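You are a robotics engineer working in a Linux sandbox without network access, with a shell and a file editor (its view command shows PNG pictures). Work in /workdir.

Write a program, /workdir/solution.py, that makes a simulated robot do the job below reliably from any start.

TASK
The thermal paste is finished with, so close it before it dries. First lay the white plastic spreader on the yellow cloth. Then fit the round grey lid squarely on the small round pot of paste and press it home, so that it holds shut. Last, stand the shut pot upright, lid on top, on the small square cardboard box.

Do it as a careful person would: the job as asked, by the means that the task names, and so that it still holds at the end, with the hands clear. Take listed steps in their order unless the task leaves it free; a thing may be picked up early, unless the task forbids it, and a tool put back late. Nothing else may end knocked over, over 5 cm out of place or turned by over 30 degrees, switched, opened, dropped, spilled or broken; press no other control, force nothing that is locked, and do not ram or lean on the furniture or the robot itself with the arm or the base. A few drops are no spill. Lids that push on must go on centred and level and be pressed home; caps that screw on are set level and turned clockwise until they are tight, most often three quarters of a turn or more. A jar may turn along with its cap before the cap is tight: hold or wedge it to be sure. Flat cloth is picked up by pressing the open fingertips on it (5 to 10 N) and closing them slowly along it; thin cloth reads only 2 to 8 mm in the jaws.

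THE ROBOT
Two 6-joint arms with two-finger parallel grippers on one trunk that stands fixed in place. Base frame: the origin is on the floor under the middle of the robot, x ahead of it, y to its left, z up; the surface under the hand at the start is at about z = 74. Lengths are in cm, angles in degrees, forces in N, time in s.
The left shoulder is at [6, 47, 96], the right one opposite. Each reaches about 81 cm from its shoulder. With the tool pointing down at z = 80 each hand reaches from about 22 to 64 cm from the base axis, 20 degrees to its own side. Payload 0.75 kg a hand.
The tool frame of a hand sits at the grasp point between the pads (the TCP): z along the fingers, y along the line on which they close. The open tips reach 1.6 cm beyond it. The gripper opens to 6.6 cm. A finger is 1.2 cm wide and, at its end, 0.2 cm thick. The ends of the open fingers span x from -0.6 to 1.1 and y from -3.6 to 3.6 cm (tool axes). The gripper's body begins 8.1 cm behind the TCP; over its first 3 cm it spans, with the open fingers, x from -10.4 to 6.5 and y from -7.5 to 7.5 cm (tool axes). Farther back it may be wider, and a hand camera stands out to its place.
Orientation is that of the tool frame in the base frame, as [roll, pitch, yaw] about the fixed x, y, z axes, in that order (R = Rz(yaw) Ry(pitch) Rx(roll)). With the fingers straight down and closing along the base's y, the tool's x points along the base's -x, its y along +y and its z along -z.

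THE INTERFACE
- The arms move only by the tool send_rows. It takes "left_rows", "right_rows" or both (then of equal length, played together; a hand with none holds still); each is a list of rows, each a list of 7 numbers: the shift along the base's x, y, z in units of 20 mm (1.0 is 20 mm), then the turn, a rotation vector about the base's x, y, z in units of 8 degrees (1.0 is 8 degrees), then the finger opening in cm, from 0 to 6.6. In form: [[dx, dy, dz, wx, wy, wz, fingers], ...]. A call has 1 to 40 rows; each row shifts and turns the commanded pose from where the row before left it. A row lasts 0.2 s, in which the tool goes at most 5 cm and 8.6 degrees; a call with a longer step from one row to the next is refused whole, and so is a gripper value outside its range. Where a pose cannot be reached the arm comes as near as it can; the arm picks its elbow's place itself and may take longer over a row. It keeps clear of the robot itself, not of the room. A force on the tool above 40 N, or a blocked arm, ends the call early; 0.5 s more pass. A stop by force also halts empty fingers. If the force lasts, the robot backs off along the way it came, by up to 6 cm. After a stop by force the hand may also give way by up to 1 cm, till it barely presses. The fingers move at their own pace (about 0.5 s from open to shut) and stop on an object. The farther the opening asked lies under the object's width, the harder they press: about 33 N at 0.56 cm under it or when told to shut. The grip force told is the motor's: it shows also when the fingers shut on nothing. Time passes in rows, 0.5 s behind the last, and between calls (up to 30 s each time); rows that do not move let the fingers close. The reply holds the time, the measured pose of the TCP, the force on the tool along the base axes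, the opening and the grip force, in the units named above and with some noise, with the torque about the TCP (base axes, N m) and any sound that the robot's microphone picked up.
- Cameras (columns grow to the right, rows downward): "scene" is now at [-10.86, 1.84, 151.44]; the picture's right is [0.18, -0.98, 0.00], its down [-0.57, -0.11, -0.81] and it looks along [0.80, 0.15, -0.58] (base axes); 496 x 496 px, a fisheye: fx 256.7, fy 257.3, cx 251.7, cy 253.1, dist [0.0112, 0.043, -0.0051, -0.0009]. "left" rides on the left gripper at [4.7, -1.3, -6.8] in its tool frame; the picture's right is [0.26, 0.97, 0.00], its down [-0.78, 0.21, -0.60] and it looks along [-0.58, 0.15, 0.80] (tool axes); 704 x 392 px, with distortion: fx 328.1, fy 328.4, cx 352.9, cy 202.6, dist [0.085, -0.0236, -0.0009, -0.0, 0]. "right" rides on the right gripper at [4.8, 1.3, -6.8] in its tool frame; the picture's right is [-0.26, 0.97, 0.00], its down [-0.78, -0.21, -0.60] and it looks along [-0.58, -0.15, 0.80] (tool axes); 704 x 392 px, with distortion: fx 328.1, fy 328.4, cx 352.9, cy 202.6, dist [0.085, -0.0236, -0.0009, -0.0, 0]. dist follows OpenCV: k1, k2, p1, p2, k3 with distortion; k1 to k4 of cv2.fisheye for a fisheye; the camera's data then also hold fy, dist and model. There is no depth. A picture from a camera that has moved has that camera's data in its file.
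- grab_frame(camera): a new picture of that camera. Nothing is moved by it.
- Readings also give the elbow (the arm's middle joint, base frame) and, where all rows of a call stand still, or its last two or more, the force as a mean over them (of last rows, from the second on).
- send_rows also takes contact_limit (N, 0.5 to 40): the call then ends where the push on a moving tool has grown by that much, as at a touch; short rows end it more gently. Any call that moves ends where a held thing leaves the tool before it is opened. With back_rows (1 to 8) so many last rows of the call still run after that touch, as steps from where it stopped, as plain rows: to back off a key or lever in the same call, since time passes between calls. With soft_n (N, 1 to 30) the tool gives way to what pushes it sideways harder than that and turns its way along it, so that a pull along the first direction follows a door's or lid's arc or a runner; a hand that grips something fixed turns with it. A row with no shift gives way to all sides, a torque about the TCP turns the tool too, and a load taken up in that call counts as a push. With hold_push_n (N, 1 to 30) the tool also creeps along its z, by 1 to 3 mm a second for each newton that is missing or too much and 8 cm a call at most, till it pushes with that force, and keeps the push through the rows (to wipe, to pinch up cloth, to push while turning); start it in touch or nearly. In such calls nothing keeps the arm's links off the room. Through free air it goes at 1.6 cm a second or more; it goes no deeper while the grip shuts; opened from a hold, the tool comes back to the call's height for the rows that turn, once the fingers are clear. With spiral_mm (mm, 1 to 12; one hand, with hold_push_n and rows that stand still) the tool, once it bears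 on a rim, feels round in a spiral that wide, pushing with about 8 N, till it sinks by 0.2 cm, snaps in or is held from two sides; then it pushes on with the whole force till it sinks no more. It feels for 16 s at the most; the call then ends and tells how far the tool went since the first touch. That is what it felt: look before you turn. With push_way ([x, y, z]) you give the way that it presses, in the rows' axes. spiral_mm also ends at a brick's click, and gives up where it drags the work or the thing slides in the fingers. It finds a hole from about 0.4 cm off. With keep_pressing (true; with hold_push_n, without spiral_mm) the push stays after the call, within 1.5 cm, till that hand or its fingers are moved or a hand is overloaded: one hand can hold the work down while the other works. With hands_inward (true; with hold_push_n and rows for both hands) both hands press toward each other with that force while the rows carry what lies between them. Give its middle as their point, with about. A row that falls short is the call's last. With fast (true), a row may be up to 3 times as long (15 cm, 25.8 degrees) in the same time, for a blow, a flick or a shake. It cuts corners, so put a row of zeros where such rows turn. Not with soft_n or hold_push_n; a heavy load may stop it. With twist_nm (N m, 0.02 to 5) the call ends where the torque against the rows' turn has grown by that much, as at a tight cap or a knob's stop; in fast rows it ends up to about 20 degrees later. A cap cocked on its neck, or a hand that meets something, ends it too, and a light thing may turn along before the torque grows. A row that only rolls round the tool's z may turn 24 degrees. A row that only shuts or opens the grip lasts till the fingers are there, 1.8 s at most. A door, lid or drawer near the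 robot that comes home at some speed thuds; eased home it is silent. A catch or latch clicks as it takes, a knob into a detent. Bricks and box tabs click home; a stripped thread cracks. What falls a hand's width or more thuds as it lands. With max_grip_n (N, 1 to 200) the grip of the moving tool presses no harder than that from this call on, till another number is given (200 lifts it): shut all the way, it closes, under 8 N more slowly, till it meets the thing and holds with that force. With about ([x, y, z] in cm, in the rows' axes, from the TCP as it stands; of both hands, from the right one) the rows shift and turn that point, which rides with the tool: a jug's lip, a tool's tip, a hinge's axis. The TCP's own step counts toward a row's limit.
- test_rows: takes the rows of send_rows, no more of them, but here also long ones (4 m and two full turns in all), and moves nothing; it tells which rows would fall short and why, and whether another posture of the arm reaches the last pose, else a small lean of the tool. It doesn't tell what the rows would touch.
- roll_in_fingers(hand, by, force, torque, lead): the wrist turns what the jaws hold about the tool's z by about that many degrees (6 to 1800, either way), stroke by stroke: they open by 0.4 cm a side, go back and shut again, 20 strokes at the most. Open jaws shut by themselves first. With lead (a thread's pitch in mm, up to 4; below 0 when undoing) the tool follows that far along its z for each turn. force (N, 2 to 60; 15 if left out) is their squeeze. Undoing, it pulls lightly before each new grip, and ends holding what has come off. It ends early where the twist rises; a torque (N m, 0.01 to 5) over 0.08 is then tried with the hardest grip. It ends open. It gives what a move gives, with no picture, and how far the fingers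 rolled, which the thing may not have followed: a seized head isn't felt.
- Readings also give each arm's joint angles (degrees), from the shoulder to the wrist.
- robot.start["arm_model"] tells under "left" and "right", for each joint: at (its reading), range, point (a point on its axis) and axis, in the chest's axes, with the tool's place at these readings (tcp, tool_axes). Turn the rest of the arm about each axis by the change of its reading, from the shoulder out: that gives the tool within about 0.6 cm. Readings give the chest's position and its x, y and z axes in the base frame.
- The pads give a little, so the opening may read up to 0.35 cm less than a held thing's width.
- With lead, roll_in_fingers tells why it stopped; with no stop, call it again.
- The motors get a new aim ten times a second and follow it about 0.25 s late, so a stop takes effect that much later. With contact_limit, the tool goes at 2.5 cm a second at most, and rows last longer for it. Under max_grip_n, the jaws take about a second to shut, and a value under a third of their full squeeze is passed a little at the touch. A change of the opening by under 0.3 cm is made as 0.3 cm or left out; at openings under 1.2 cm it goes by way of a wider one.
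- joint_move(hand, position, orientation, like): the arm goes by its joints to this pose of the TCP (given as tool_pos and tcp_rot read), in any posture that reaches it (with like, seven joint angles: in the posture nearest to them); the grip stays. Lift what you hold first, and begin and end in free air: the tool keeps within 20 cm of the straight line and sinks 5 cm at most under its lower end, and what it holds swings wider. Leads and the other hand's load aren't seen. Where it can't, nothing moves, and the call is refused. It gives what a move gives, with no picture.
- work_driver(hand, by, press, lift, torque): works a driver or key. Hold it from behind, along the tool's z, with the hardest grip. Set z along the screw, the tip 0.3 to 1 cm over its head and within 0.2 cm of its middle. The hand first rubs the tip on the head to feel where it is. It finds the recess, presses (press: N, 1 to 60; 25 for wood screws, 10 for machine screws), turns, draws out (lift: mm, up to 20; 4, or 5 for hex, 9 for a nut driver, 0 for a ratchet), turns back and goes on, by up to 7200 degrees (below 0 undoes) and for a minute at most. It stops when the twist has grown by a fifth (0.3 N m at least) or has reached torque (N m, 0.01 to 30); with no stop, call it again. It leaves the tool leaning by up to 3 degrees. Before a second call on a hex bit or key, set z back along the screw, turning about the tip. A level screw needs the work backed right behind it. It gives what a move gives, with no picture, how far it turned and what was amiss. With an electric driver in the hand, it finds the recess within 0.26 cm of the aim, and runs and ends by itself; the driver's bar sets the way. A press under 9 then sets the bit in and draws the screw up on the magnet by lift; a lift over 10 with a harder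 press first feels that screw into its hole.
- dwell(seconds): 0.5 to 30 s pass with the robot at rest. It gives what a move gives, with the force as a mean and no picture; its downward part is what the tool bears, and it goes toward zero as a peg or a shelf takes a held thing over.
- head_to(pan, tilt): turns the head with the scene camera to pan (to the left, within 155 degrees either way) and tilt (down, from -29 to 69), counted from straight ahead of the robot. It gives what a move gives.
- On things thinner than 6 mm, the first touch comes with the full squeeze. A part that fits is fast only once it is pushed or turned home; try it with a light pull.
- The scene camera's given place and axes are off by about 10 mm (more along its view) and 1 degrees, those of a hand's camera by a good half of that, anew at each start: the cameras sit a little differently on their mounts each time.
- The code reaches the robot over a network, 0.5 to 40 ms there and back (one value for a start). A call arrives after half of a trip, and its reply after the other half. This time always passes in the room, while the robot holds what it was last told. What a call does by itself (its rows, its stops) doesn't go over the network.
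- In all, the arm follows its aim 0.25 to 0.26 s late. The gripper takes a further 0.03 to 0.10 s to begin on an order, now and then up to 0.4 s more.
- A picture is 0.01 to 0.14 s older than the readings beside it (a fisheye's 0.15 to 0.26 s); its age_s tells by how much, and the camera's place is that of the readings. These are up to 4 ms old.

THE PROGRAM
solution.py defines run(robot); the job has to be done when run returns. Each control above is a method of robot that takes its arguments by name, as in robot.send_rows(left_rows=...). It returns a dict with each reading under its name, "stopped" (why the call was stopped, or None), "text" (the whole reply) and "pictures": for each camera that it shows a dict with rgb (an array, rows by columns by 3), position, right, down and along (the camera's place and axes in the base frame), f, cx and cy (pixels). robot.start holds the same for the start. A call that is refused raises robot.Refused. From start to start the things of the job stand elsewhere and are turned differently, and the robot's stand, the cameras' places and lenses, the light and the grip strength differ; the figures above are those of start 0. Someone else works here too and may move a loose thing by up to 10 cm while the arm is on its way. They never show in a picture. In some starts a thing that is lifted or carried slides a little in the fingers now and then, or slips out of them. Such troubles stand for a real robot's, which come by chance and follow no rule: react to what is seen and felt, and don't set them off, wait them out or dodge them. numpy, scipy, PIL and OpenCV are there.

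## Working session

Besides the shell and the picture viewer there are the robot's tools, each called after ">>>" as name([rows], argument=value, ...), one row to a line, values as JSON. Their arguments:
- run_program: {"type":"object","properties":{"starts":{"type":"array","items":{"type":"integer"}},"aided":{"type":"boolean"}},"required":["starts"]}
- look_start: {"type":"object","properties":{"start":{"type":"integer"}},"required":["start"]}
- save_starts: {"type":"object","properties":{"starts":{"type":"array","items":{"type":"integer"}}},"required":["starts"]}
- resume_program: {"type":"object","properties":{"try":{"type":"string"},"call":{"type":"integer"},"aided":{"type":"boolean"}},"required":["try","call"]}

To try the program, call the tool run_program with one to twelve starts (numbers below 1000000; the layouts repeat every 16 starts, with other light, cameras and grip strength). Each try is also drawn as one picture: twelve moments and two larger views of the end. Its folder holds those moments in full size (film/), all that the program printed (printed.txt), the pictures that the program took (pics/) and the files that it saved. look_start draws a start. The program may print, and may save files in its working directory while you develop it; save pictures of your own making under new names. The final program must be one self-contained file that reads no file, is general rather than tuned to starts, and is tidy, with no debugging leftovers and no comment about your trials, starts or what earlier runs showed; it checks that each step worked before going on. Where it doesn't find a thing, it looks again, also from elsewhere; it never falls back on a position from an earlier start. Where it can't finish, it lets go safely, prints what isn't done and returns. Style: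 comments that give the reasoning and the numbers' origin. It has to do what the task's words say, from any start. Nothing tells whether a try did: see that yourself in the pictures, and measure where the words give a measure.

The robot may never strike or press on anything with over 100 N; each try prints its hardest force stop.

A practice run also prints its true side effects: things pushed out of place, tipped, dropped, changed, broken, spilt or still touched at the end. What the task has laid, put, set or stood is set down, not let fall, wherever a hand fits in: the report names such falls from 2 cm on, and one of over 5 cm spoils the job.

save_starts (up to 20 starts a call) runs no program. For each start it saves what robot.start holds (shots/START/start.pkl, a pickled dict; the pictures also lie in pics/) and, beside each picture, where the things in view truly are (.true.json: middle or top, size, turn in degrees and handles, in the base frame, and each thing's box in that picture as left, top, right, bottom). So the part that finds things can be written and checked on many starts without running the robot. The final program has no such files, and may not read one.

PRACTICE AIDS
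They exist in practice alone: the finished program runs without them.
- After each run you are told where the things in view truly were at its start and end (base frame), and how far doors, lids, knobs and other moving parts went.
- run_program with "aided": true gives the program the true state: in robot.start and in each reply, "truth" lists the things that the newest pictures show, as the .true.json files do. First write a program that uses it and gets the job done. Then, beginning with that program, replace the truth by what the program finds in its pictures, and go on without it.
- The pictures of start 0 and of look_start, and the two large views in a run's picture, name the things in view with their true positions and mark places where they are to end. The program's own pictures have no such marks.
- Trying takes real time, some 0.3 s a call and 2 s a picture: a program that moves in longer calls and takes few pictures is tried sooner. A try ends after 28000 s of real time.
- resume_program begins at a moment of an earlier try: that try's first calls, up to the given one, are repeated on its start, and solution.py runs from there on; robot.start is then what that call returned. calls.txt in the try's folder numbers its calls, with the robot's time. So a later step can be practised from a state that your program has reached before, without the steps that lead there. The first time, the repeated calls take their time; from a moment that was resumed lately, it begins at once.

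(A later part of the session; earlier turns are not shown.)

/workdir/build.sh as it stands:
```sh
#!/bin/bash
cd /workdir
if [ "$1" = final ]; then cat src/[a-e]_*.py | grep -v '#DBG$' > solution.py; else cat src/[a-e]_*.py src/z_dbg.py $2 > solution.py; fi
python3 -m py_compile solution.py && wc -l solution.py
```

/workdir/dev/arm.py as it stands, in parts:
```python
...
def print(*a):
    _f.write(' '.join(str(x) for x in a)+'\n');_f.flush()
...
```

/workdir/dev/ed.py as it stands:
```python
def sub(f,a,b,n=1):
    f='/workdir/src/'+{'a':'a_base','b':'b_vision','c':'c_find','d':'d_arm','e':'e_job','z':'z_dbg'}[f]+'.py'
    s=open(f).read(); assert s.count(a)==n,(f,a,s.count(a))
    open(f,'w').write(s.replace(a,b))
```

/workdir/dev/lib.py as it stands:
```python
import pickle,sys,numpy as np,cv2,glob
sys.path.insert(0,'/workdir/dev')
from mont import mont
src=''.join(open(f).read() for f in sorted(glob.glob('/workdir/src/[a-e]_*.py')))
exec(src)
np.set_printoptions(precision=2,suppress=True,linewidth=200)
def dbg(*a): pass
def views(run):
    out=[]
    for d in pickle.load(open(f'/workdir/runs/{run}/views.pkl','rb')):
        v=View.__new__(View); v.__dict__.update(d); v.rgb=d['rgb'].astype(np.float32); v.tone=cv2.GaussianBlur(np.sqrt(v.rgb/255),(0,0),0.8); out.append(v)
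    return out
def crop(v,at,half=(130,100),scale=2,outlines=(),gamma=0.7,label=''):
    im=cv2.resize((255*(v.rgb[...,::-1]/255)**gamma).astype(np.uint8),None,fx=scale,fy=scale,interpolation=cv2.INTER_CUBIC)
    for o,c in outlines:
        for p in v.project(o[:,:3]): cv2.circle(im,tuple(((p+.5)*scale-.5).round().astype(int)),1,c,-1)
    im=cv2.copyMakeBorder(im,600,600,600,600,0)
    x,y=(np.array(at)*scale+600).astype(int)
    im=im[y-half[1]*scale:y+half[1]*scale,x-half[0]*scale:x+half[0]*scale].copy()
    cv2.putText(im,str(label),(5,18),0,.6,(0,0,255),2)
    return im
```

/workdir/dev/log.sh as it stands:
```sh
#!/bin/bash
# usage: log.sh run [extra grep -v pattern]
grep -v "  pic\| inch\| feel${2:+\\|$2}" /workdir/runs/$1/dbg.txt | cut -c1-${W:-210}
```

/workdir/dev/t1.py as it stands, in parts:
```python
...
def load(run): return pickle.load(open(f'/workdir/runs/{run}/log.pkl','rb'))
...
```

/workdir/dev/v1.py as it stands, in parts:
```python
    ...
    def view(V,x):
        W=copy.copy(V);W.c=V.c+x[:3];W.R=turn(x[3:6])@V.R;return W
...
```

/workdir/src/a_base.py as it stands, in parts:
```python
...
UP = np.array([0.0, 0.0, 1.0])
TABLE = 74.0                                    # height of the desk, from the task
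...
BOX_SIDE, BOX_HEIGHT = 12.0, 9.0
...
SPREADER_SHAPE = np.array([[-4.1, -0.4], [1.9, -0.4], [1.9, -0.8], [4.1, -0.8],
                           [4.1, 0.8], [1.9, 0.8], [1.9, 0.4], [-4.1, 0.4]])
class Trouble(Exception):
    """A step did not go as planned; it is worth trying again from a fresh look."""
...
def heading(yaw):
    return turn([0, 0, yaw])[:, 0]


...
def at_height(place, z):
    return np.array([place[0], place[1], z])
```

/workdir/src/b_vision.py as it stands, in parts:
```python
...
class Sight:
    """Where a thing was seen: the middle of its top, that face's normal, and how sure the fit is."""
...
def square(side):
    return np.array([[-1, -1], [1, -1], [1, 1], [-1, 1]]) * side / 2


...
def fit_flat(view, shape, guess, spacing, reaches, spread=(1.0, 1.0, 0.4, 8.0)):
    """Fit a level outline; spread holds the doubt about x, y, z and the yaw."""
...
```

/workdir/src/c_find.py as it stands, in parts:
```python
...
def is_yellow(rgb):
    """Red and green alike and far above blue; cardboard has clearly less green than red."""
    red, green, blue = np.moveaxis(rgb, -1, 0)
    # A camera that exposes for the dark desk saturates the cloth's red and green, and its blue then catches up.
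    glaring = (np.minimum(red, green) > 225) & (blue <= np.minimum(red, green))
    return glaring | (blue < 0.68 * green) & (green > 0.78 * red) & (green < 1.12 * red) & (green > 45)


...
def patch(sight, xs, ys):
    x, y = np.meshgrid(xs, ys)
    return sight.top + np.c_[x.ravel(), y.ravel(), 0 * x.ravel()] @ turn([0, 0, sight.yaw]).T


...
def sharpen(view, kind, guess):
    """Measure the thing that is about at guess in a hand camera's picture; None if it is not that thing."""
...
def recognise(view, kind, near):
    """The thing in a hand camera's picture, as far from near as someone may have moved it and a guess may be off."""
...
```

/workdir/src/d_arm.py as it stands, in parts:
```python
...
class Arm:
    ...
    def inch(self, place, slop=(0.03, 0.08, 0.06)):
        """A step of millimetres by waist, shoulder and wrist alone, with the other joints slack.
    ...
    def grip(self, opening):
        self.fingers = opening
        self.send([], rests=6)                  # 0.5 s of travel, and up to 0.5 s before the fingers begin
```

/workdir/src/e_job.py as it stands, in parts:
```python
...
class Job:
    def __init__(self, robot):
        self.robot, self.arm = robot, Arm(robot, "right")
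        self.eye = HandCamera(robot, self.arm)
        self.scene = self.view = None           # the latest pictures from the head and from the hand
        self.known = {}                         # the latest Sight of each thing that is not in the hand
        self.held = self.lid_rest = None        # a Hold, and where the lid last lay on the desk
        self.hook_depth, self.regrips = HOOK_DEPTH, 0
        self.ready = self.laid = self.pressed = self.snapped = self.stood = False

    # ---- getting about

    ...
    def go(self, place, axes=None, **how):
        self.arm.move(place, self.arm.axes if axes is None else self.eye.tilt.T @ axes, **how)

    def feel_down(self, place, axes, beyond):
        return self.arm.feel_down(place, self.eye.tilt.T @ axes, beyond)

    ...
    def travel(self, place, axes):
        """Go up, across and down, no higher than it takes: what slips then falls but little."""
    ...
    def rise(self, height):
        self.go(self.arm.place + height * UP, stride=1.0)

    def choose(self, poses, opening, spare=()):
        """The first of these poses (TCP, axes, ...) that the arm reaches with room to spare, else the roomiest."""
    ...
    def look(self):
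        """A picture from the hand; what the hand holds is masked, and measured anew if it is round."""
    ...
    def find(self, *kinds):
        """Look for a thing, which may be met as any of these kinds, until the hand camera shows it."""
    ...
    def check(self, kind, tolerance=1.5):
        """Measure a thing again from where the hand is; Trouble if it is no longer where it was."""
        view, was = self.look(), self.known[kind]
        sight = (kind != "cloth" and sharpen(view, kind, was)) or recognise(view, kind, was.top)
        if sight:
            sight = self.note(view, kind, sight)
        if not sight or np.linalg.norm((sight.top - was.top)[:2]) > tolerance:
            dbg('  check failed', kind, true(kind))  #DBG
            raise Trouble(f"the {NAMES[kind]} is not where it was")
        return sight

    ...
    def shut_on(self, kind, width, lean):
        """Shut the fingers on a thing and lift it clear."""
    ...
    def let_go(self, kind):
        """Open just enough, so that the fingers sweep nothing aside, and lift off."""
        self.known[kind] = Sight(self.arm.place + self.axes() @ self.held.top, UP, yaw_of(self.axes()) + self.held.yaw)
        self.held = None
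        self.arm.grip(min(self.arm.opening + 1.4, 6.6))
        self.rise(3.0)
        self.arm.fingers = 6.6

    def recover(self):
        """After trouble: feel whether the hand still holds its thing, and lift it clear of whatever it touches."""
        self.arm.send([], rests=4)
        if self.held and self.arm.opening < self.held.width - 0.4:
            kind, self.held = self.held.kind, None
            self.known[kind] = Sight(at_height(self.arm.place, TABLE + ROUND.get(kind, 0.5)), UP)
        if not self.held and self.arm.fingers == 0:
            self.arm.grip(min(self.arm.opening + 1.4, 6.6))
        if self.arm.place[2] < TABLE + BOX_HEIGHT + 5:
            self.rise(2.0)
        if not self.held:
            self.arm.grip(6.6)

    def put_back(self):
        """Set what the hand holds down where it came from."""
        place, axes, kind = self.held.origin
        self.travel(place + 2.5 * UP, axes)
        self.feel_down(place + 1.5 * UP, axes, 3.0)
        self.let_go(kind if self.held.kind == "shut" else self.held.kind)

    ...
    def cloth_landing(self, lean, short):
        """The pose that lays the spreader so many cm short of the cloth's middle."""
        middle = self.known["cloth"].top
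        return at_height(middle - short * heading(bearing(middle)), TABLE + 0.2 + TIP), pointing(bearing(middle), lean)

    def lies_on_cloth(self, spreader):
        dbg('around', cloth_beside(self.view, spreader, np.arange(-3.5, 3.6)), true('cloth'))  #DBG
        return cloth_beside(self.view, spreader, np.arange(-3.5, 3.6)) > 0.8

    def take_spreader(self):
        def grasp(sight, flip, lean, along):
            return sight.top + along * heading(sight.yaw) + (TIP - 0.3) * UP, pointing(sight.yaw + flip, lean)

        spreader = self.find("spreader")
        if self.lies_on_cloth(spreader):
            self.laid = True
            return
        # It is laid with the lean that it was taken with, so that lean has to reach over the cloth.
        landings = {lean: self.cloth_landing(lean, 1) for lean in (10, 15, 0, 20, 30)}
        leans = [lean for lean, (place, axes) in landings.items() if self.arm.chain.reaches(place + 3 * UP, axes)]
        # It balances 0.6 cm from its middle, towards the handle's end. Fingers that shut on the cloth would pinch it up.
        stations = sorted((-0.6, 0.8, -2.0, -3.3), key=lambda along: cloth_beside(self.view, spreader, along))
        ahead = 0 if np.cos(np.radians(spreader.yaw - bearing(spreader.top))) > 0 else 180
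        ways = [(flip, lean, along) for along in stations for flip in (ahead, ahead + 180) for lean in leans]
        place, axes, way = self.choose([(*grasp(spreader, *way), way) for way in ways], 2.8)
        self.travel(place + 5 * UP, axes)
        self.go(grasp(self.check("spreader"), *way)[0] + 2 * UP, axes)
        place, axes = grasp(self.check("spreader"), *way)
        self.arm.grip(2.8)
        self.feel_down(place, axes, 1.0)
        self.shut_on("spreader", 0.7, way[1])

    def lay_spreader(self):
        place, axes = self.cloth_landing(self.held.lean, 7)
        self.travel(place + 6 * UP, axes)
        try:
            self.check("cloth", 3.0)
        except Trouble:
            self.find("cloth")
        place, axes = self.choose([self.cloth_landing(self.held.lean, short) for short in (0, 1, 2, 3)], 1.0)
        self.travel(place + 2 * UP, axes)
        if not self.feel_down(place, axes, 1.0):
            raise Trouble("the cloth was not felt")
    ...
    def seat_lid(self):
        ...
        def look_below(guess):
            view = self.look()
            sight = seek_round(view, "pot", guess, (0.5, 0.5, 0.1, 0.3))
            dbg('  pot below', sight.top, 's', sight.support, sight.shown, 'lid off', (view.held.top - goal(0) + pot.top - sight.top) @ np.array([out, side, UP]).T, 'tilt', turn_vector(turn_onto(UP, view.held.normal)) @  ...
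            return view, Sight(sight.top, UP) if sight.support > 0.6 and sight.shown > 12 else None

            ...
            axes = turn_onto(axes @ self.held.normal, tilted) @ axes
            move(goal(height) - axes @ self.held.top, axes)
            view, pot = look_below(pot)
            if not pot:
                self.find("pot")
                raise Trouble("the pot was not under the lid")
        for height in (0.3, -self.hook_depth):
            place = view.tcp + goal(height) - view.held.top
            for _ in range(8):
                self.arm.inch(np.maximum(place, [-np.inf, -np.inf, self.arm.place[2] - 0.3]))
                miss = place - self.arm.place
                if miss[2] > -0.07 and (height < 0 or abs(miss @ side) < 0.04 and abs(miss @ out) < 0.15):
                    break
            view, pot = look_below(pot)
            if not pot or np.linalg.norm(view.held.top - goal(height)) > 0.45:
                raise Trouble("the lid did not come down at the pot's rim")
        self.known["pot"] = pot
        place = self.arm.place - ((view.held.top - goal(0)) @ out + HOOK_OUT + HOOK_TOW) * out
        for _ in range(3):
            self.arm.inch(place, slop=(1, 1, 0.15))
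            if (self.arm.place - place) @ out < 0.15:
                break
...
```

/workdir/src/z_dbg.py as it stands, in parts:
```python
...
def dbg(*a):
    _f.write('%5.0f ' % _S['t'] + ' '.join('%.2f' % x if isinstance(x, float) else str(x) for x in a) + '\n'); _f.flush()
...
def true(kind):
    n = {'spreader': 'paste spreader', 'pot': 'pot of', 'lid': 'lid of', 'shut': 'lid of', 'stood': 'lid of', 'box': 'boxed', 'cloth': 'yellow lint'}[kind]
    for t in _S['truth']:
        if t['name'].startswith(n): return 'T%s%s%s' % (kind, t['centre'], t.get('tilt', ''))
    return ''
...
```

```bash
cd /workdir && cat src/c_find.py
```

```text
def likely_places(view, kind):
    """Places where the picture may show this thing, the likeliest first."""
    if kind == "cloth":
        return yellow_square(view)
    if kind == "box":
        sights = match_shape(view, polygon(square(BOX_SIDE), np.zeros(3), 0, 0.5), TABLE + BOX_HEIGHT, 2.5, range(0, 90, 6), 12)
        return [sight for sight in sights if is_box_top(view, sight)]
    if kind == "spreader":
        sights = match_shape(view, polygon(SPREADER_SHAPE, np.zeros(3), 0, 0.25), TABLE + 0.3, 6, range(0, 360, 8), 8)
        return [sight for sight in sights if is_white_stick(view, sight)]
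    rim = circle(np.zeros(3), UP, POT_RADIUS if kind == "pot" else LID_RADIUS)
    sights = match_shape(view, rim, TABLE + ROUND[kind], 6, [0], 20)
    if not view.fisheye:
        return [sight for sight in sights if kind == "pot" or is_plain_grey(view, sight)]
    # From afar the two round things differ only in that the open pot is the brighter.
    pair = [sight for sight in sights[:2] if sight.support > 0.55]
    pair.sort(key=lambda sight: view.colours(circle(sight.top, UP, 1.2)[:, :3]).sum(), reverse=kind == "pot")
    return pair + sights[len(pair):]


def is_yellow(rgb):
    """Red and green alike and far above blue; cardboard has clearly less green than red."""
    red, green, blue = np.moveaxis(rgb, -1, 0)
    # A camera that exposes for the dark desk saturates the cloth's red and green, and its blue then catches up.
    glaring = (np.minimum(red, green) > 225) & (blue <= np.minimum(red, green))
    return glaring | (blue < 0.68 * green) & (green > 0.78 * red) & (green < 1.12 * red) & (green > 45)


def yellow_square(view):
    """Where a square of the cloth's size covers the most yellow and the least else; hidden parts don't count."""
    scale = 2
    pixels = view.plan(TABLE, scale)
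    shown = view.shows(pixels)
    votes = (np.where(is_yellow(sample(view.rgb, pixels)), 1, -2) * shown).astype(np.float32)
    grid = np.stack(np.mgrid[-24:25, -24:25], -1) / scale
    yaws = range(0, 90, 6)
    kernels = [(abs(grid @ turn([0, 0, yaw])[:2, :2]).max(-1) < CLOTH_SIDE / 2).astype(np.float32) for yaw in yaws]
    scores = np.array([cv2.filter2D(votes, -1, k / k.sum(), borderType=cv2.BORDER_CONSTANT) for k in kernels])
    if scores.max() < 0.15:
        return []
    # Of a cloth that is seen in part, many places fit equally well; their middle is the safest.
    best = np.argwhere(scores > scores.max() - 0.01)
    middle = WORK_AREA[0] + best[:, 1:].mean(0) / scale
    return [Sight(at_height(middle, TABLE), UP, yaws[best[0, 0]], scores.max())]


def patch(sight, xs, ys):
    x, y = np.meshgrid(xs, ys)
    return sight.top + np.c_[x.ravel(), y.ravel(), 0 * x.ravel()] @ turn([0, 0, sight.yaw]).T


def is_box_top(view, sight):
    """The top is tan with a teal band; the mat is green all over, and the cloth and the disks have no teal."""
    red, green, blue = view.colours(patch(sight, *[np.linspace(-5.3, 5.3, 16)] * 2)).T
    if len(red) < 80:
        return False
    teal = (green > 1.12 * red) & (green > 60)
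    tan = (red > 1.08 * blue) & (red > 0.97 * green) & (red > 90)     # in full light, red and green both saturate
    return 0.06 < teal.mean() < 0.65 and tan.mean() > 0.25


def is_white_stick(view, sight):
    along = np.linspace(-3.3, 1.5, 12)
    middle, left, right = (view.colours(patch(sight, along, [y])) for y in (0, 1.1, -1.1))
    if min(len(middle), len(left), len(right)) < 4:
        return False
    # Blue tells white from the yellow cloth as well as from the dark desk.
    middle, left, right = (np.median(strip[:, 2]) for strip in (middle, left, right))
    return middle > 1.2 * max(left, right)


def cloth_beside(view, spreader, along):
    """The share of cloth in what lies on both sides of the spreader, so many cm from its middle towards the blade."""
    colours = view.colours(patch(spreader, np.atleast_1d(along), [-1.6, -1.2, 1.2, 1.6]))
    return is_yellow(colours).sum() / max(len(colours), 1)


def sharpen(view, kind, guess):
    """Measure the thing that is about at guess in a hand camera's picture; None if it is not that thing."""
    if kind == "cloth":
        return guess
    if kind == "box":
        sight = fit_flat(view, square(BOX_SIDE), guess, 0.5, (12, 6, 3))
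        return sight if sight.support > 0.45 and sight.shown > 33 and is_box_top(view, sight) else None
    if kind == "spreader":
        # Only the blade tells one end from the other, so it is also tried turned about the handle's middle.
        turned = Sight(guess.top - 2.2 * heading(guess.yaw), UP, guess.yaw + 180)
        fits = [fit_flat(view, SPREADER_SHAPE, start, 0.2, (reach, 12, 6, 3)) for start in (guess, turned) for reach in (12, 28)]
        sight = max(fits, key=lambda fit: fit.support)
        return sight if sight.support > 0.45 and sight.shown > 44 and is_white_stick(view, sight) else None
    return open_pot(view, guess) if kind == "pot" else closed_top(view, kind, guess)


def open_pot(view, guess):
    pot = seek_round(view, "pot", guess)
    return pot if pot.support > 0.7 and pot.shown > 80 and abs(pot.top[2] - TABLE - POT_HEIGHT) < 1.2 else None


def closed_top(view, kind, guess):
    lid = seek_round(view, "lid", guess)
    if lid.support > 0.5 and (lid.support < 0.85 or slant(lid.normal) > 4):
        # It may lean on the pot, which tilts it by up to 40 degrees.
        normals = [turn(tilt * heading(yaw)) @ UP for tilt in (10, 20, 30, 40) for yaw in range(0, 360, 600 // tilt)]
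        lid = seek_round(view, "lid", lid, (1.0, 1.0, 0.7, 8.0), [UP, *normals])
    # A lid on the pot is 1.5 cm higher than one by itself, and heights are seen to about 0.6 cm.
    at_its_height = abs(lid.top[2] - TABLE - ROUND[kind]) < 0.9
    if not (lid.support > 0.7 and lid.shown > 55 and at_its_height and is_plain_grey(view, lid)):
        return None
    # The open pot with its grey paste fits a lid's outline too, but it alone has a second edge inside its rim.
    ray = lid.top - view.place
    behind = view.place + ray * (TABLE + POT_HEIGHT - view.place[2]) / ray[2]
    return None if open_pot(view, Sight(behind, UP)) else lid


def is_plain_grey(view, sight):
    """The lid's top has no print and little colour; only soft shadows cross it."""
    pixels = view.project(circle(sight.top, sight.normal, 1.3, count=120)[:, :3])
    tones = sample(view.tone, pixels)[view.shows(pixels)]
    if len(tones) < 30:
        return False
    mean = tones.mean(0)
    return abs(np.diff(tones, axis=0)).mean() < 0.012 and np.ptp(mean) < 0.2 * mean.max()


def recognise(view, kind, near):
    """The thing in a hand camera's picture, as far from near as someone may have moved it and a guess may be off."""
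    guesses = [guess for guess in likely_places(view, kind) if np.linalg.norm((guess.top - near)[:2]) < 15][:4]
    if kind in ROUND:
        guesses.append(Sight(at_height(near, TABLE + ROUND[kind]), UP))
    for guess in guesses:
        sight = sharpen(view, kind, guess)
        if sight:
            return sight
    return None


# The finger's shape in tool axes, fitted to its silhouette: a tip 1.0 wide and 0.15 thick, from which
# the edges spread by these amounts for each cm up the finger.
FINGER_X = ((0.5, 0.165), (-0.5, -0.35))        # the side towards the camera, and the one away from it
FINGER_Y = ((0.0, 0.095), (0.15, 0.52))         # the inner face and the outer one


def finger_corners(opening, hand, back):
    """The corners near-inner, near-outer, far-inner, far-outer of one finger, back cm up from its tip."""
    return np.array([[x + dx * back, hand * (opening / 2 + y + dy * back), TIP - back]
                     for x, dx in FINGER_X for y, dy in FINGER_Y])


def finger_outline(opening):
    rows = []
    for hand in (-1, 1):
        tip, up = finger_corners(opening, hand, 0), finger_corners(opening, hand, 1.5)
        rows.append(polyline(np.array([up[1], tip[1], tip[0], tip[2], up[2]])[::hand], 0.12, -1))
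    return np.vstack(rows)


def held_lid(view, guess):
    """The lid in the fingers. It may have slid along them, or pivoted about the line on which they close."""
    spread = (0.3, 0.3, 0.3, 5.0)
    sight = fit_round(view, "lid", guess, spread)
    if sight.support < 0.8:
        normals = [view.tool @ turn([0, pitch, 0]) @ -UP for pitch in range(-30, 61, 6)]
        # Beyond the fingertips it would have dropped out.
        slides = np.arange(0, max(TIP - (guess.top - view.tcp) @ view.tool[:, 2], 0.1), 0.7)
        other = max((seek_round(view, "lid", Sight(guess.top + slide * view.tool[:, 2], guess.normal), spread, normals)
                     for slide in slides), key=lambda fit: fit.support)
        if other.support > sight.support + 0.1:
            return other
    return sight


def foot_shows(view, lid):
    """Whether the near edge of the pot's foot shows where it must if the pot hangs from this lid."""
    foot = circle(lid.top - SHUT_HEIGHT * lid.normal, lid.normal, POT_RADIUS)
    pixels, outward = trace(view, foot[facing(view, foot)])
    shown = view.shows(pixels - 3 * outward)
    fall = sample(view.tone, pixels - 3 * outward) - sample(view.tone, pixels + 3 * outward)
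    dbg('  foot', share((edge_strength(fall, 0) > 0.03) & shown, shown), shown.sum())  #DBG
    return share((edge_strength(fall, 0) > 0.03) & shown, shown) > 0.5


class HandCamera:
    """The right hand's camera, with what has been learnt about its mount and the tool's true tilt."""

    def __init__(self, robot, arm):
        self.robot, self.arm = robot, arm
        view = View(robot.start["pictures"]["right"]).carried(-arm.axes.T @ arm.place, arm.axes.T)
        self.told_place, self.told_axes = view.place, view.axes
        self.mount = np.zeros(6)                # shift and turn from the told mount to the true one
        self.tilt = np.eye(3)                   # from the tool's axes as read to its true ones

    def grab(self):
        """A new picture in tool axes, by the told mount, and the tool's pose as read with it."""
        view = View(self.robot.grab_frame(camera="right")["pictures"]["right"])
        axes = view.axes @ self.told_axes.T
        place = view.place - axes @ self.told_place
        view.place, view.axes = self.told_place, self.told_axes
        return view, place, axes

    @staticmethod
    def remounted(view, mount):
        rotation = turn(mount[3:])
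        return view.carried(view.place + mount[:3] - rotation @ view.place, rotation)

    def calibrate(self, shots):
        """Fit the mount to the fingertips in pairs (picture, opening); False if they did not stand out."""
        def sketch(mount):
            return [(self.remounted(view, mount), finger_outline(opening)) for view, opening in shots]

        # The task gives about 0.6 cm (more along the view) and 0.6 degrees for the mount's error.
        mount, on_edge, shown = fit_outline(sketch, np.zeros(6), np.array([1, 1, 1, 0.6, 0.6, 0.6]), (50, 25, 12, 6, 3, 2))
        dbg('calib', mount, share(on_edge, shown))  #DBG
        if share(on_edge, shown) < 0.7:
            return False
        self.mount = mount
        return True

    def look(self):
        """A new picture in the base frame with the fingers masked; tcp and tool give the tool's pose in it."""
        view, place, axes = self.grab()
        view = self.remounted(view, self.mount)
        for hand in (-1, 1):
            view.hide(np.vstack([finger_corners(self.arm.opening, hand, back) for back in (0, 3, 5, 6.5)]))
        view = view.carried(place, self.tilt @ axes)
        view.tcp, view.tool = place, self.tilt @ axes
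        keep(view, self)  #DBG
        return view

    def level_by(self, view, sight):
        """A round top that lies flat shows how the tool truly tilts. Returns the sight put right by that."""
        if sight.support < 0.7 or slant(sight.normal) > 7:
            return sight
        correction = turn_onto(sight.normal, UP)
        self.tilt = correction @ self.tilt
        return Sight(view.tcp + correction @ (sight.top - view.tcp), UP, sight.yaw, sight.support, sight.shown)
```

```bash
cd /workdir && cat src/b_vision.py
```

```text
# ---------------------------------------------------------------------------------------------- seeing

class View:
    """A picture with its camera, and a mask of the pixels that nothing known hides."""

    def __init__(self, picture):
        self.rgb = picture["rgb"].astype(np.float32)
        # The square root evens out the strength of edges in shade and in light.
        self.tone = cv2.GaussianBlur(np.sqrt(self.rgb / 255), (0, 0), 0.8)
        self.place = np.array(picture["position"], float)
        axes = np.array([picture["right"], picture["down"], picture["along"]]).T
        self.axes = Rotation.from_matrix(axes).as_matrix()
        self.focal = np.array([picture["f"], picture.get("fy", picture["f"])])
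        self.middle = np.array([picture["cx"], picture["cy"]])
        self.dist = np.array(picture["dist"], float)
        self.fisheye = picture["model"] == "fisheye"
        self.free = np.pad(np.ones(np.subtract(self.rgb.shape[:2], 6), np.uint8), 3)

    def carried(self, shift, rotation):
        """The same picture with its camera turned about the origin and then shifted."""
        view = copy.copy(self)
        view.place, view.axes = shift + rotation @ self.place, rotation @ self.axes
        return view

    def project(self, points):
        local = (points - self.place) @ self.axes
        xy = local[..., :2] / np.maximum(local[..., 2:], 0.05)
        r2, k = (xy ** 2).sum(-1, keepdims=True), self.dist
        if self.fisheye:
            r = np.sqrt(r2) + 1e-9
            a = np.arctan(r)
            xy = xy * a * (1 + k[0] * a ** 2 + k[1] * a ** 4 + k[2] * a ** 6 + k[3] * a ** 8) / r
        else:
            r2 = np.minimum(r2, 2.0)            # beyond the picture's corners the polynomial folds back
            p = k[[3, 2]]
            xy = xy * (1 + k[0] * r2 + k[1] * r2 ** 2 + k[4] * r2 ** 3 + 2 * (xy @ p)[..., None]) + p * r2
        return np.clip(xy * self.focal + self.middle, -5000, 5000)

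    def hide(self, points):
        """Mask a convex body, with a margin of 4 px for its blurred edge."""
        hull = cv2.convexHull(self.project(points).round().astype(np.int32))
        self.free = self.free.copy()
        cv2.fillConvexPoly(self.free, hull, 0)
        cv2.polylines(self.free, [hull], True, 0, 8)

    def shows(self, pixels):
        return sample(self.free, pixels, cv2.INTER_NEAREST) > 0

    def plan(self, z, scale):
        """The pixels of a grid over the work area at height z, scale points to the cm."""
        (x0, y0), (x1, y1) = WORK_AREA
        x, y = np.mgrid[x0:x1:1 / scale, y0:y1:1 / scale]
        return self.project(np.stack([x, y, np.full_like(x, z)], -1))

    def colours(self, points):
        pixels = self.project(points)
        return sample(self.rgb, pixels)[self.shows(pixels)]


def sample(image, pixels, how=cv2.INTER_LINEAR):
    grid = pixels.astype(np.float32).reshape(len(pixels), -1, 2)
    return cv2.remap(image, grid, None, how).reshape(pixels.shape[:-1] + image.shape[2:])


@dataclass
class Sight:
    """Where a thing was seen: the middle of its top, that face's normal, and how sure the fit is."""
    top: np.ndarray
    normal: np.ndarray
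    yaw: float = 0.0
    support: float = 0.0                        # the share of the outline in view that lies on edges
    shown: int = 0                              # how many of the outline's points are in view


# An outline is an array of rows [point, tangent, side]. It runs anticlockwise as the camera sees it;
# side is 1 where the inside is the brighter, -1 where the outside is, and 0 where either may be.

def polyline(corners, spacing, side):
    rows = []
    for a, b in zip(corners, corners[1:]):
        count = max(1, round(np.linalg.norm(b - a) / spacing))
        along = (np.arange(count)[:, None] + 0.5) / count
        rows.append(np.c_[a + (b - a) * along, np.tile(unit(b - a), (count, 1)), np.full(count, side)])
    return np.vstack(rows)


def polygon(shape, top, yaw, spacing):
    corners = np.c_[shape, np.zeros(len(shape))]
    rows = polyline(np.vstack([corners, corners[:1]]), spacing, 1)
    rotation = turn([0, 0, yaw])
    return np.c_[top + rows[:, :3] @ rotation.T, rows[:, 3:6] @ rotation.T, rows[:, 6]]


def circle(middle, normal, radius, side=0, count=72):
    a = unit(np.array([normal[2], 0, -normal[0]]))
    b = np.cross(normal, a)
    angle = np.linspace(0, 2 * np.pi, count, endpoint=False)[:, None]
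    return np.c_[middle + radius * (np.cos(angle) * a + np.sin(angle) * b),
                 np.cos(angle) * b - np.sin(angle) * a, np.full(count, side)]


def square(side):
    return np.array([[-1, -1], [1, -1], [1, 1], [-1, 1]]) * side / 2


def trace(view, outline):
    """An outline's pixels, and the picture's direction out of it at each."""
    pixels = view.project(outline[:, :3])
    tangent = unit(view.project(outline[:, :3] + 0.01 * outline[:, 3:6]) - pixels + 1e-9)
    return pixels, np.c_[-tangent[:, 1], tangent[:, 0]]


def edge_strength(fall, side):
    return np.where(side == 0, np.linalg.norm(fall, axis=-1) / np.sqrt(3), side * fall.mean(-1))


def find_edges(view, outline, reach):
    """For each outline point, the best edge within reach pixels across the outline."""
    pixels, outward = trace(view, outline)
    steps = np.arange(-reach - 1, reach + 1.01, 0.25)
    probes = pixels[:, None] + steps[:, None] * outward[:, None]
    tones = sample(view.tone, probes, cv2.INTER_CUBIC)
    fall = tones[:, :-6] - tones[:, 6:]         # over 1.5 px, from inside to outside
    steps, probes, strength = steps[3:-3], probes[:, 3:-3], edge_strength(fall, outline[:, 6:])
    peak = (strength >= np.roll(strength, 1, 1)) & (strength >= np.roll(strength, -1, 1)) & view.shows(probes)
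    peak[:, [0, -1]] = False
    # A strong edge counts for little more than a fair one, so that the nearer of two wins.
    merit = peak * np.tanh(strength / 0.04) * np.exp(-0.5 * (steps / reach) ** 2)
    rows, best = np.arange(len(outline)), merit.argmax(1)
    found = peak[rows, best] & (strength[rows, best] > 0.008)       # above the cameras' grain
    return probes[rows, best], outward, found, view.shows(pixels)


def fit_outline(sketch, guess, spread, reaches):
    """Move a model onto the picture's edges, searching ever closer.

    sketch(x) gives pairs (view, outline) for the parameters x, which are expected within spread of guess.
    Returns x and, for all outline points, which of them lie on an edge and which are in view.
    """
    x = guess = np.array(guess, float)
    for reach in reaches:
        edges = [find_edges(view, outline, reach) for view, outline in sketch(x)]
        where, outward, found, shown = (np.concatenate(part) for part in zip(*edges))
        noise = max(0.35, reach / 6)

        def misses(x):
            pixels = np.vstack([view.project(outline[:, :3]) for view, outline in sketch(x)])
            return ((pixels - where) * outward).sum(1)

        def cost(x):
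            miss = misses(x)[found & shown] / noise
            # Cauchy's loss, so that points on shadows and print pull but little.
            return np.r_[np.sign(miss) * np.sqrt(np.log1p(miss ** 2)), (x - guess) / spread]

        x = least_squares(cost, x, x_scale=spread, method="lm", xtol=1e-4, ftol=1e-4, max_nfev=80).x
    return x, found & shown & (abs(misses(x)) < 0.9), shown


def share(on_edge, shown):
    return on_edge.sum() / max(shown.sum(), 8)


def match_shape(view, outline, z, scale, yaws, count):
    """The likeliest places and yaws of a flat outline at height z, by the run of the edges in plan."""
    pixels = view.plan(z, scale)
    tone = cv2.GaussianBlur(sample(view.tone, pixels), (0, 0), 1.2)
    gx, gy = cv2.Sobel(tone, -1, 0, 1) / 8, cv2.Sobel(tone, -1, 1, 0) / 8
    # With doubled angles an edge counts the same whichever of its sides is the brighter.
    doubled = ((gx + 1j * gy) ** 2).mean(2)
    doubled *= cv2.erode(view.shows(pixels).astype(np.uint8), np.ones((5, 5))) / (abs(doubled) + 0.01 ** 2)
    field = [np.ascontiguousarray(part, np.float32) for part in (doubled.real, doubled.imag)]
    half = int(np.linalg.norm(outline[:, :2], axis=1).max() * scale) + 2
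    scores = []
    for yaw in yaws:
        spin = np.exp(1j * np.radians(yaw))
        spot = (outline[:, 0] + 1j * outline[:, 1]) * spin * scale + half * (1 + 1j)
        kernel = np.zeros((2 * half + 1,) * 2, complex)
        np.add.at(kernel, (spot.real.round().astype(int), spot.imag.round().astype(int)),
                  -((outline[:, 3] + 1j * outline[:, 4]) * spin) ** 2 / len(outline))
        scores.append(sum(cv2.filter2D(f, -1, k.astype(np.float32), borderType=cv2.BORDER_CONSTANT)
                          for f, k in zip(field, (kernel.real, kernel.imag))))
    score, which = np.max(scores, 0), np.argmax(scores, 0)
    sights = []
    for _ in range(count):
        i, j = np.unravel_index(score.argmax(), score.shape)
        sights.append(Sight(at_height(WORK_AREA[0] + np.array([i, j]) / scale, z), UP, yaws[which[i, j]], score[i, j]))
        cv2.circle(score, (int(j), int(i)), half // 2, -1.0, -1)
    return [sight for sight in sights if sight.support > 0.12]


def facing(view, ring):
    """Which points of a ring lie on the side of its cylinder that the camera sees."""
    middle = ring[:, :3].mean(0)
    return (unit(ring[:, :3] - middle) * unit(view.place - ring[:, :3])).sum(1) > 0.08


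def round_rings(view, kind, guess):
    """A function that draws the rings that show, about as at guess, of the lid or of the open pot."""
    radius, height = (POT_RADIUS, POT_HEIGHT) if kind == "pot" else (LID_RADIUS, LID_HEIGHT)
    near = facing(view, circle(guess.top - height * guess.normal, guess.normal, radius))

    def draw(top, normal):
        # The white pot is brighter than all about it; the glossy grey lid and the desk change with the light.
        side = int(kind == "pot")
        rings = [circle(top, normal, radius, side), circle(top - height * normal, normal, radius, side)[near]]
        return np.vstack(rings + [circle(top, normal, POT_BORE, -1)] * side)
    return draw


def fit_round(view, kind, guess, spread):
    """Fit a round thing; spread holds the doubt about x, y, z and the tilt. A circle of known size gives all."""
    draw = round_rings(view, kind, guess)

    def normal(x):
        return turn([x[3], x[4], 0]) @ guess.normal

    x, on_edge, shown = fit_outline(lambda x: [(view, draw(x[:3], normal(x)))], [*guess.top, 0, 0],
                                    np.array([*spread, spread[3]]), (2.5, 2, 1.5, 1.5))
    return Sight(x[:3], normal(x), 0.0, share(on_edge, shown), shown.sum())


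def seek_round(view, kind, guess, spread=(1.0, 1.0, 0.7, 4.0), normals=()):
    """Like fit_round, from a rougher guess. The rings lie so close together that a fit could catch on the wrong
    one, so first all shifts within 0.8 cm are tried in the picture, all these normals, and all sizes unless z is known."""
    height_known = spread[2] < 0.3
    middle = view.project(guess.top)
    per_cm = (view.project(guess.top + 0.1 * view.axes.T[:2]) - middle) / 0.1
    span = np.arange(0, 0.8 * per_cm[0, 0], 1.5)
    shifts = np.stack(np.meshgrid(*[np.r_[-span[:0:-1], span]] * 2), -1).reshape(-1, 1, 2)
    sizes = (1.0,) if height_known else np.arange(0.91, 1.1, 0.03)
    trials = []
    for normal in [guess.normal, *normals]:
        outline = round_rings(view, kind, Sight(guess.top, normal))(guess.top, normal)[::2]
        pixels, outward = trace(view, outline)
        scores = []
        for size in sizes:
            spots = middle + size * (pixels - middle) + shifts
            fall = sample(view.tone, spots - 1.2 * outward) - sample(view.tone, spots + 1.2 * outward)
            scores.append((np.tanh(edge_strength(fall, outline[:, 6]) / 0.03) * view.shows(spots)).sum(1))
        size, shift = np.unravel_index(np.argmax(scores), np.shape(scores))
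        ray = guess.top + view.axes[:, :2] @ np.linalg.solve(per_cm.T, shifts[shift, 0]) - view.place
        length = (guess.top[2] - view.place[2]) / ray[2] if height_known else 1 / sizes[size]
        trials.append(Sight(view.place + length * ray, normal, 0.0, np.max(scores)))
    best = sorted(trials, key=lambda trial: -trial.support)[:5]
    sight = max((fit_round(view, kind, trial, spread) for trial in best), key=lambda fit: fit.support)
    # Which part of the wall shows depends on the fit, so a second round settles it.
    return sight if height_known else fit_round(view, kind, sight, spread)


def fit_flat(view, shape, guess, spacing, reaches, spread=(1.0, 1.0, 0.4, 8.0)):
    """Fit a level outline; spread holds the doubt about x, y, z and the yaw."""
    x, on_edge, shown = fit_outline(lambda x: [(view, polygon(shape, x[:3], x[3], spacing))],
                                    [*guess.top, guess.yaw], np.array(spread), reaches)
    # Edges that all run one way leave open where the thing lies along them.
    lengthwise = abs(polygon(shape, np.zeros(3), 0, spacing)[on_edge, 3]) > 0.5
    pinned = min(lengthwise.sum(), (~lengthwise).sum()) >= 4
    return Sight(x[:3], UP, x[3], share(on_edge, shown) * pinned, shown.sum())
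```

```bash
cd /workdir && python3 - <<'E'
import json,glob
f=sorted(glob.glob('shots/3/pics/*scene*.true.json'))[0]
d=json.load(open(f))
for t in (d if isinstance(d,list) else d.get('things',d)):
    if not t['name'].startswith('case screw'): print(json.dumps(t)[:400])
E
dev/log.sh 017_start19 | head -40; cat runs/017_start19/calls.txt | head -50
```

```text
{"name": "paste spreader", "centre": [34.7, -21.6, 74.2], "size": [8.2, 1.6, 0.5], "yaw": 116.0, "tilt": 0, "foot_top_z": [74.0, 74.5], "box": [302, 214, 323, 226]}
{"name": "yellow lint-free cloth", "centre": [40.5, -1.3, 74.1], "corners": [[48.2, 6.0, 74.1], [32.8, 5.9, 74.1], [32.3, -9.6, 74.1], [47.7, -9.5, 74.1]], "top_z": 74.5, "own_corners": [[32.3, -9.6, 74.1], [47.7, -9.5, 74.1], [48.2, 6.0, 74.1], [32.8, 5.9, 74.1]], "lies_open": 1.0, "box": [229, 187, 279, 226]}
{"name": "pot of thermal paste", "centre": [44.9, -25.5, 74.9], "size": [3.8, 3.8, 1.8], "yaw": 103.0, "tilt": 0, "foot_top_z": [74.0, 75.8], "box": [314, 189, 326, 201]}
{"name": "boxed cooler", "centre": [57.6, -31.4, 78.5], "size": [12.0, 12.0, 9.0], "yaw": 64.0, "tilt": 0, "foot_top_z": [74.0, 83.0], "box": [310, 142, 355, 189]}
{"name": "lid of the paste pot", "centre": [46.0, -34.0, 74.3], "size": [4.2, 4.2, 0.7], "yaw": 0.0, "tilt": 0, "foot_top_z": [74.0, 74.7], "box": [336, 190, 347, 200]}
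{"name": "network card", "centre": [57.2, -54.9, 75.1], "size": [9.6, 1.8, 10.2], "yaw": 0.0, "tilt": 90, "foot_top_z": [74.2, 76.0], "box": [373, 169, 397, 187]}
{"name": "yellow-tagged hard disk", "centre": [58.8, 2.5, 75.3], "size": [10.2, 2.6, 14.7], "yaw": 90.0, "tilt": 89, "foot_top_z": [73.8, 76.7], "box": [231, 157, 258, 182]}
{"name": "usb stick", "centre": [66.0, -18.0, 74.4], "size": [5.8, 1.8, 0.9], "yaw": 0.0, "tilt": 0, "foot_top_z": [74.0, 74.9], "box": [292, 150, 298, 161]}
{"name": "white-tagged hard disk", "centre": [58.8, 14.5, 75.3], "size": [10.2, 2.6, 14.7], "yaw": 90.0, "tilt": 89, "foot_top_z": [73.8, 76.7], "box": [198, 151, 227, 183]}
    0 == prepare
   12   saw cloth [41.5  -0.25 74.  ] yaw 0 slant 0.0 s 0.89 tilt [0. 0. 0.] Tcloth[40.5, -1.3, 74.1]
   12 choose [38.77 -3.76 79.03] [  6.91 -13.92  52.48] () room 10.00
   21 calib [ 0.1   0.71 -0.53  0.02  0.12  0.09] 1.00
   27   saw box [ 58.49 -30.79  83.51] yaw 63 slant 0.0 s 0.96 tilt [0. 0. 0.] Tbox[57.6, -31.4, 78.5]0
   27 == take_spreader
   30   saw spreader [ 34.96 -20.57  74.5 ] yaw 115 slant 0.0 s 0.80 tilt [0. 0. 0.] Tspreader[34.7, -21.6, 74.2]0
   30 around 0.00 Tcloth[40.5, -1.3, 74.1]
   30 choose [ 35.22 -21.11  75.8 ] [ 10.07  -6.36 115.15] ((0, 10, -0.6),) room 7.96
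   35   saw spreader [ 34.64 -21.14  74.72] yaw 115 slant 0.0 s 0.99 tilt [0. 0. 0.] Tspreader[34.7, -21.6, 74.2]0
   36   saw spreader [ 35.45 -23.2   74.89] yaw 294 slant 0.0 s 0.91 tilt [0. 0. 0.] Tspreader[34.7, -21.6, 74.2]0
   36   check failed spreader Tspreader[34.7, -21.6, 74.2]0
   36 TROUBLE the spreader is not where it was
   40 == take_spreader
   44   saw spreader [ 35.06 -20.66  74.63] yaw 116 slant 0.0 s 0.83 tilt [0. 0. 0.] Tspreader[34.7, -21.6, 74.2]0
   44 around 0.00 Tcloth[40.5, -1.3, 74.1]
   44 choose [ 35.32 -21.2   75.93] [ 10.08  -6.35 115.23] ((0, 10, -0.6),) room 7.83
   48   saw spreader [ 34.65 -21.1   74.71] yaw 115 slant 0.0 s 1.00 tilt [0. 0. 0.] Tspreader[34.7, -21.6, 74.2]0
   49   saw spreader [ 34.52 -20.98  74.46] yaw 115 slant 0.0 s 0.79 tilt [0. 0. 0.] Tspreader[34.7, -21.6, 74.2]0
   60  gripped spreader 0.67 [ 34.74 -21.53  75.91] Tspreader[34.6, -21.6, 74.3]0
   62 == lay_spreader
   66 MOVED paste spreader [34.4, -21.5, 77.6] [38.9, -6.8, 74.4] 179 tcp [37.   -5.6  81.81]
   66 SLID paste spreader [0.3  0.16 1.58] [ 1.28 -2.2   7.31] [38.9, -6.8, 74.4] 179 w 0.00
   66 STOP stopped in row 11 (right hand): the held thing left the tool; the commanded pose is now the measured one
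   66 TROUBLE stopped in row 11 (right hand): the held thing left the tool; the commanded pose is now the measured one
   72 == take_spreader
   73   saw spreader [38.83 -5.66 75.12] yaw 48 slant 0.0 s 0.98 tilt [0. 0. 0.] Tspreader[38.9, -6.8, 74.4]179
   73 around 0.91 Tcloth[40.5, -1.3, 74.1]
   73 == tend_pot
   77   saw pot [ 44.96 -24.88  76.11] yaw 0 slant 0.0 s 0.96 tilt [-0.82  2.2   0.  ] Tpot[44.9, -25.5, 74.9]0
   78   saw pot [ 45.05 -24.94  76.21] yaw 0 slant 0.0 s 0.97 tilt [-1.34  2.15 -0.01] Tpot[44.9, -25.5, 74.9]0
   80   saw lid [ 46.16 -33.67  74.83] yaw 0 slant 0.0 s 0.96 tilt [-0.89  2.57  0.  ] Tlid[46.0, -34.0, 74.3]0
   80 choose [ 45.83 -33.78  75.78] [  2.4  -14.87  18.25] (15,) room 1.69
   82   saw lid [ 46.22 -33.7   75.14] yaw 0 slant 0.0 s 0.99 tilt [-1.1   2.04 -0.01] Tlid[46.0, -34.0, 74.3]0
   83   saw lid [ 46.25 -33.73  75.12] yaw 0 slant 0.0 s 0.95 tilt [-1.12  1.79 -0.01] Tlid[46.0, -34.0, 74.3]0
   93  gripped lid 4.19 [ 46.08 -33.71  76.11] Tlid[46.0, -33.9, 74.4]0
   94 == seat_lid
   94   held lid [0.09 0.02 0.98] [-15.16  -0.09] s 0.97 80 w 4.19 Tlid[46.0, -33.9, 76.3]0
   98   held lid [0.08 0.01 0.99] [-15.24  -0.12] s 0.93 81 w 4.19 Tlid[45.3, -25.1, 78.8]10
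   98   pot below [ 45.06 -24.91  76.22] s 0.91 97 lid off [0.06 0.13 2.19] tilt [0.39 9.95 0.  ] Tpot[44.9, -25.5, 74.9]0 Tlid[45.3, -25.1, 78.8]10
1 3.5 s send_rows
2 5.9 s send_rows
3 7.2 s head_to
4 8.2 s dwell
5 8.2 s grab_frame
6 12.4 s send_rows
7 12.4 s grab_frame
8 12.5 s test_rows
9 13.6 s send_rows
10 15.3 s send_rows
11 17.2 s send_rows
12 17.2 s grab_frame
13 19.1 s send_rows
14 19.1 s grab_frame
15 21.1 s send_rows
16 23.5 s send_rows
17 26.6 s send_rows
18 26.6 s grab_frame
19 30.5 s send_rows
20 30.5 s grab_frame
21 31.5 s test_rows
22 34.6 s send_rows
23 34.6 s grab_frame
24 35.8 s send_rows
25 35.9 s grab_frame
26 37.3 s send_rows
27 38.6 s send_rows
28 40.3 s send_rows
29 43.6 s send_rows
30 43.6 s grab_frame
31 44.6 s test_rows
32 48.0 s send_rows
33 48.0 s grab_frame
34 49.2 s send_rows
35 49.2 s grab_frame
36 51.2 s send_rows
37 52.8 s send_rows
38 53.7 s send_rows
39 54.6 s send_rows
40 55.5 s send_rows
41 56.4 s send_rows
42 57.3 s send_rows
43 58.2 s send_rows
44 60.2 s send_rows
45 61.5 s send_rows
46 62.4 s send_rows
47 65.6 s send_rows
48 66.9 s send_rows
49 68.8 s send_rows
50 70.2 s send_rows
```

```bash
cd /workdir/dev && cat > /tmp/e1.py <<'E'
import sys; sys.path.insert(0,'/workdir/dev')
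from ed import sub
sub('c','''        sight = fit_flat(view, square(BOX_SIDE), guess, 0.5, (12, 6, 3))
''','''        sight = max((fit_flat(view, square(BOX_SIDE), guess, 0.5, (reach, 12, 6, 3)) for reach in (12, 32)), key=lambda fit: fit.support)
''')
sub('c','''    tan = (red > 1.08 * blue) & (red > 0.97 * green) & (red > 90)     # in full light, red and green both saturate
''','''    # In full light the tan's red and green both saturate, and at last its blue does too.
    tan = (red > 1.08 * blue) & (red > 0.97 * green) & (red > 90) | (red > 240)
''')
sub('c','''        # Only the blade tells one end from the other, so it is also tried turned about the handle's middle.
        turned = Sight(guess.top - 2.2 * heading(guess.yaw), UP, guess.yaw + 180)
        fits = [fit_flat(view, SPREADER_SHAPE, start, 0.2, (reach, 12, 6, 3)) for start in (guess, turned) for reach in (12, 28)]
        sight = max(fits, key=lambda fit: fit.support)
''','''        # Only the blade tells one end from the other, so it is also tried turned about the handle's middle.
        # The blade is a third of the outline, so the turned one has to fit clearly better.
        turned = Sight(guess.top - 2.2 * heading(guess.yaw), UP, guess.yaw + 180)
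        fits = [(fit_flat(view, SPREADER_SHAPE, start, 0.2, (reach, 12, 6, 3)), handicap)
                for start, handicap in ((guess, 0), (turned, 0.15)) for reach in (12, 28)]
        sight, _ = max(fits, key=lambda entry: entry[0].support - entry[1])
''')
sub('c','''def cloth_beside(view, spreader, along):
    """The share of cloth in what lies on both sides of the spreader, so many cm from its middle towards the blade."""
    colours = view.colours(patch(spreader, np.atleast_1d(along), [-1.6, -1.2, 1.2, 1.6]))
    return is_yellow(colours).sum() / max(len(colours), 1)
''','''def cloth_share(view, points):
    colours = view.colours(points)
    return is_yellow(colours).sum() / max(len(colours), 1)


def cloth_beside(view, spreader, along):
    """The share of cloth in what lies on both sides of the spreader, so many cm from its middle towards the blade."""
    return cloth_share(view, patch(spreader, np.atleast_1d(along), [-1.6, -1.2, 1.2, 1.6]))
''')
sub('e','sight.support > 0.6 and sight.shown > 12','sight.support > 0.45 and sight.shown > 12')
sub('e','''        self.ready = self.laid = self.pressed = self.snapped = self.stood = False
''','''        self.ready = self.laid = self.pressed = self.snapped = self.stood = False
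        self.fell = False                       # whether the last thing to leave the hand slipped out of it
''')
sub('e','''        self.held = None
        self.arm.grip(min''','''        self.held, self.fell = None, False
        self.arm.grip(min''')
sub('e','''            kind, self.held = self.held.kind, None
''','''            kind, self.held, self.fell = self.held.kind, None, True
''')
sub('e','''        spreader = self.find("spreader")
        if self.lies_on_cloth(spreader):
            self.laid = True
            return
''','''        spreader = self.find("spreader")
        on_cloth = self.lies_on_cloth(spreader)
        if on_cloth and not self.fell:
            self.laid = True
            return
''')
sub('e','''        self.travel(place + 5 * UP, axes)
        self.go(grasp(self.check("spreader"), *way)[0] + 2 * UP, axes)
        place, axes = grasp(self.check("spreader"), *way)
        self.arm.grip(2.8)
        self.feel_down(place, axes, 1.0)
        self.shut_on("spreader", 0.7, way[1])

    def lay_spreader(self):
        place, axes = self.cloth_landing(self.held.lean, 7)
        self.travel(place + 6 * UP, axes)
        try:
            self.check("cloth", 3.0)
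        except Trouble:
            self.find("cloth")
        place, axes = self.choose([self.cloth_landing(self.held.lean, short) for short in (0, 1, 2, 3)], 1.0)
        self.travel(place + 2 * UP, axes)
        if not self.feel_down''','''        over_cloth = cloth_beside(self.view, spreader, way[2]) > 0
        self.travel(place + 5 * UP, axes)
        self.go(grasp(self.check("spreader"), *way)[0] + 2 * UP, axes)
        place, axes = grasp(self.check("spreader"), *way)
        self.arm.grip(2.0 if over_cloth else 2.8)
        self.feel_down(place, axes, 1.0)
        if over_cloth:
            # The handle is 0.5 cm thick, so the tips can shut 0.2 cm clear of the cloth. Only sinking is that exact.
            place = self.arm.place + 0.2 * UP
            self.rise(1.0)
            self.arm.inch_down(place)
        self.shut_on("spreader", 0.7, way[1])
        if on_cloth:
            # It fell where it belongs. It is laid right there, since carrying it might drag the cloth along.
            self.put_back()

    def lay_spreader(self):
        place, axes = self.choose([self.cloth_landing(self.held.lean, short) for short in (0, 1, 2, 3)], 1.0)
        self.travel(place + 2 * UP, axes)
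        below = patch(Sight(at_height(place, TABLE), UP), *[np.linspace(-3.5, 3.5, 8)] * 2)
        if cloth_share(self.look(), below) < 0.7:
            self.find("cloth")
            raise Trouble("the cloth was not under the spreader")
        dbg('below', cloth_share(self.view, below), len(self.view.colours(below)))  #DBG
        if not self.feel_down''')
sub('e','''            for _ in range(8):
                self.arm.inch(np.maximum(place, [-np.inf, -np.inf, self.arm.place[2] - 0.3]))
                miss = place - self.arm.place
                if miss[2] > -0.07 and (height < 0 or abs(miss @ side) < 0.04 and abs(miss @ out) < 0.15):
                    break
''','''            self.arm.inch_down(place, lambda miss: height < 0 or abs(miss @ side) < 0.04 and abs(miss @ out) < 0.15)
''')
sub('d','''    def feel_down(self''','''    def inch_down(self, place, in_line=lambda miss: True):
        """Sink to place by 3 mm at a time, until the height is met to 0.7 mm and the miss passes as in line."""
        for _ in range(8):
            self.inch(np.maximum(place, [-np.inf, -np.inf, self.place[2] - 0.3]))
            if self.place[2] < place[2] + 0.07 and in_line(place - self.place):
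                break

    def feel_down(self''')
sub('e','''        sight = (kind != "cloth" and sharpen(view, kind, was)) or recognise(view, kind, was.top)''','''        sight = sharpen(view, kind, was) or recognise(view, kind, was.top)''')
E
python3 /tmp/e1.py && cd .. && ./build.sh && grep -n '"cloth"' src/e_job.py; cat dev/b4.py
```

```text
1396 solution.py
3:NAMES = {"cloth": "cloth", "spreader": "spreader", "box": "box", "lid": "lid", "pot": "pot", "shut": "pot", "stood": "pot"}
164:        near = 30 if kinds[0] in ("cloth", "box") else 19
264:        cloth = self.find("cloth")
279:        middle = self.known["cloth"].top
324:            self.find("cloth")
from lib import *
import re
# all pictures in which the box was looked for: refit from the true place
ims=[]
for run,n in [(a.split(':')[0],int(a.split(':')[1])) for a in sys.argv[1:]]:
    v=views(run)[n]; log=open(f'/workdir/runs/{run}/dbg.txt').read()
    m=re.search(r'saw box \[(.*?)\] yaw (\S+)',log); g=Sight(np.array(m.group(1).split(),float),UP,float(m.group(2)))
    f=fit_flat(v,square(BOX_SIDE),g,0.5,(12,6,3))
    print(run,n,'prior',g.top,g.yaw,'fit',f.top,round(f.yaw),round(f.support,2),f.shown,is_box_top(v,f),'recog',recognise(v,'box',g.top))
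    for s in match_shape(v, polygon(square(BOX_SIDE), np.zeros(3), 0, 0.5), TABLE + BOX_HEIGHT, 2.5, range(0, 90, 6), 4): print('    ',s.top,s.yaw,round(s.support,2),is_box_top(v,s))
    im=v.rgb[...,::-1].astype(np.uint8).copy(); im[v.free==0]=im[v.free==0]*0.6+np.array([60,0,0])
    for s,c in ((g,(255,0,0)),(f,(0,0,255))):
        for p in v.project(polygon(square(12),s.top,s.yaw,0.5)[:,:3]): cv2.circle(im,tuple(p.round().astype(int)),2,c,-1)
    ims.append(im)
mont(ims,'/workdir/pics/m.png',2)
```

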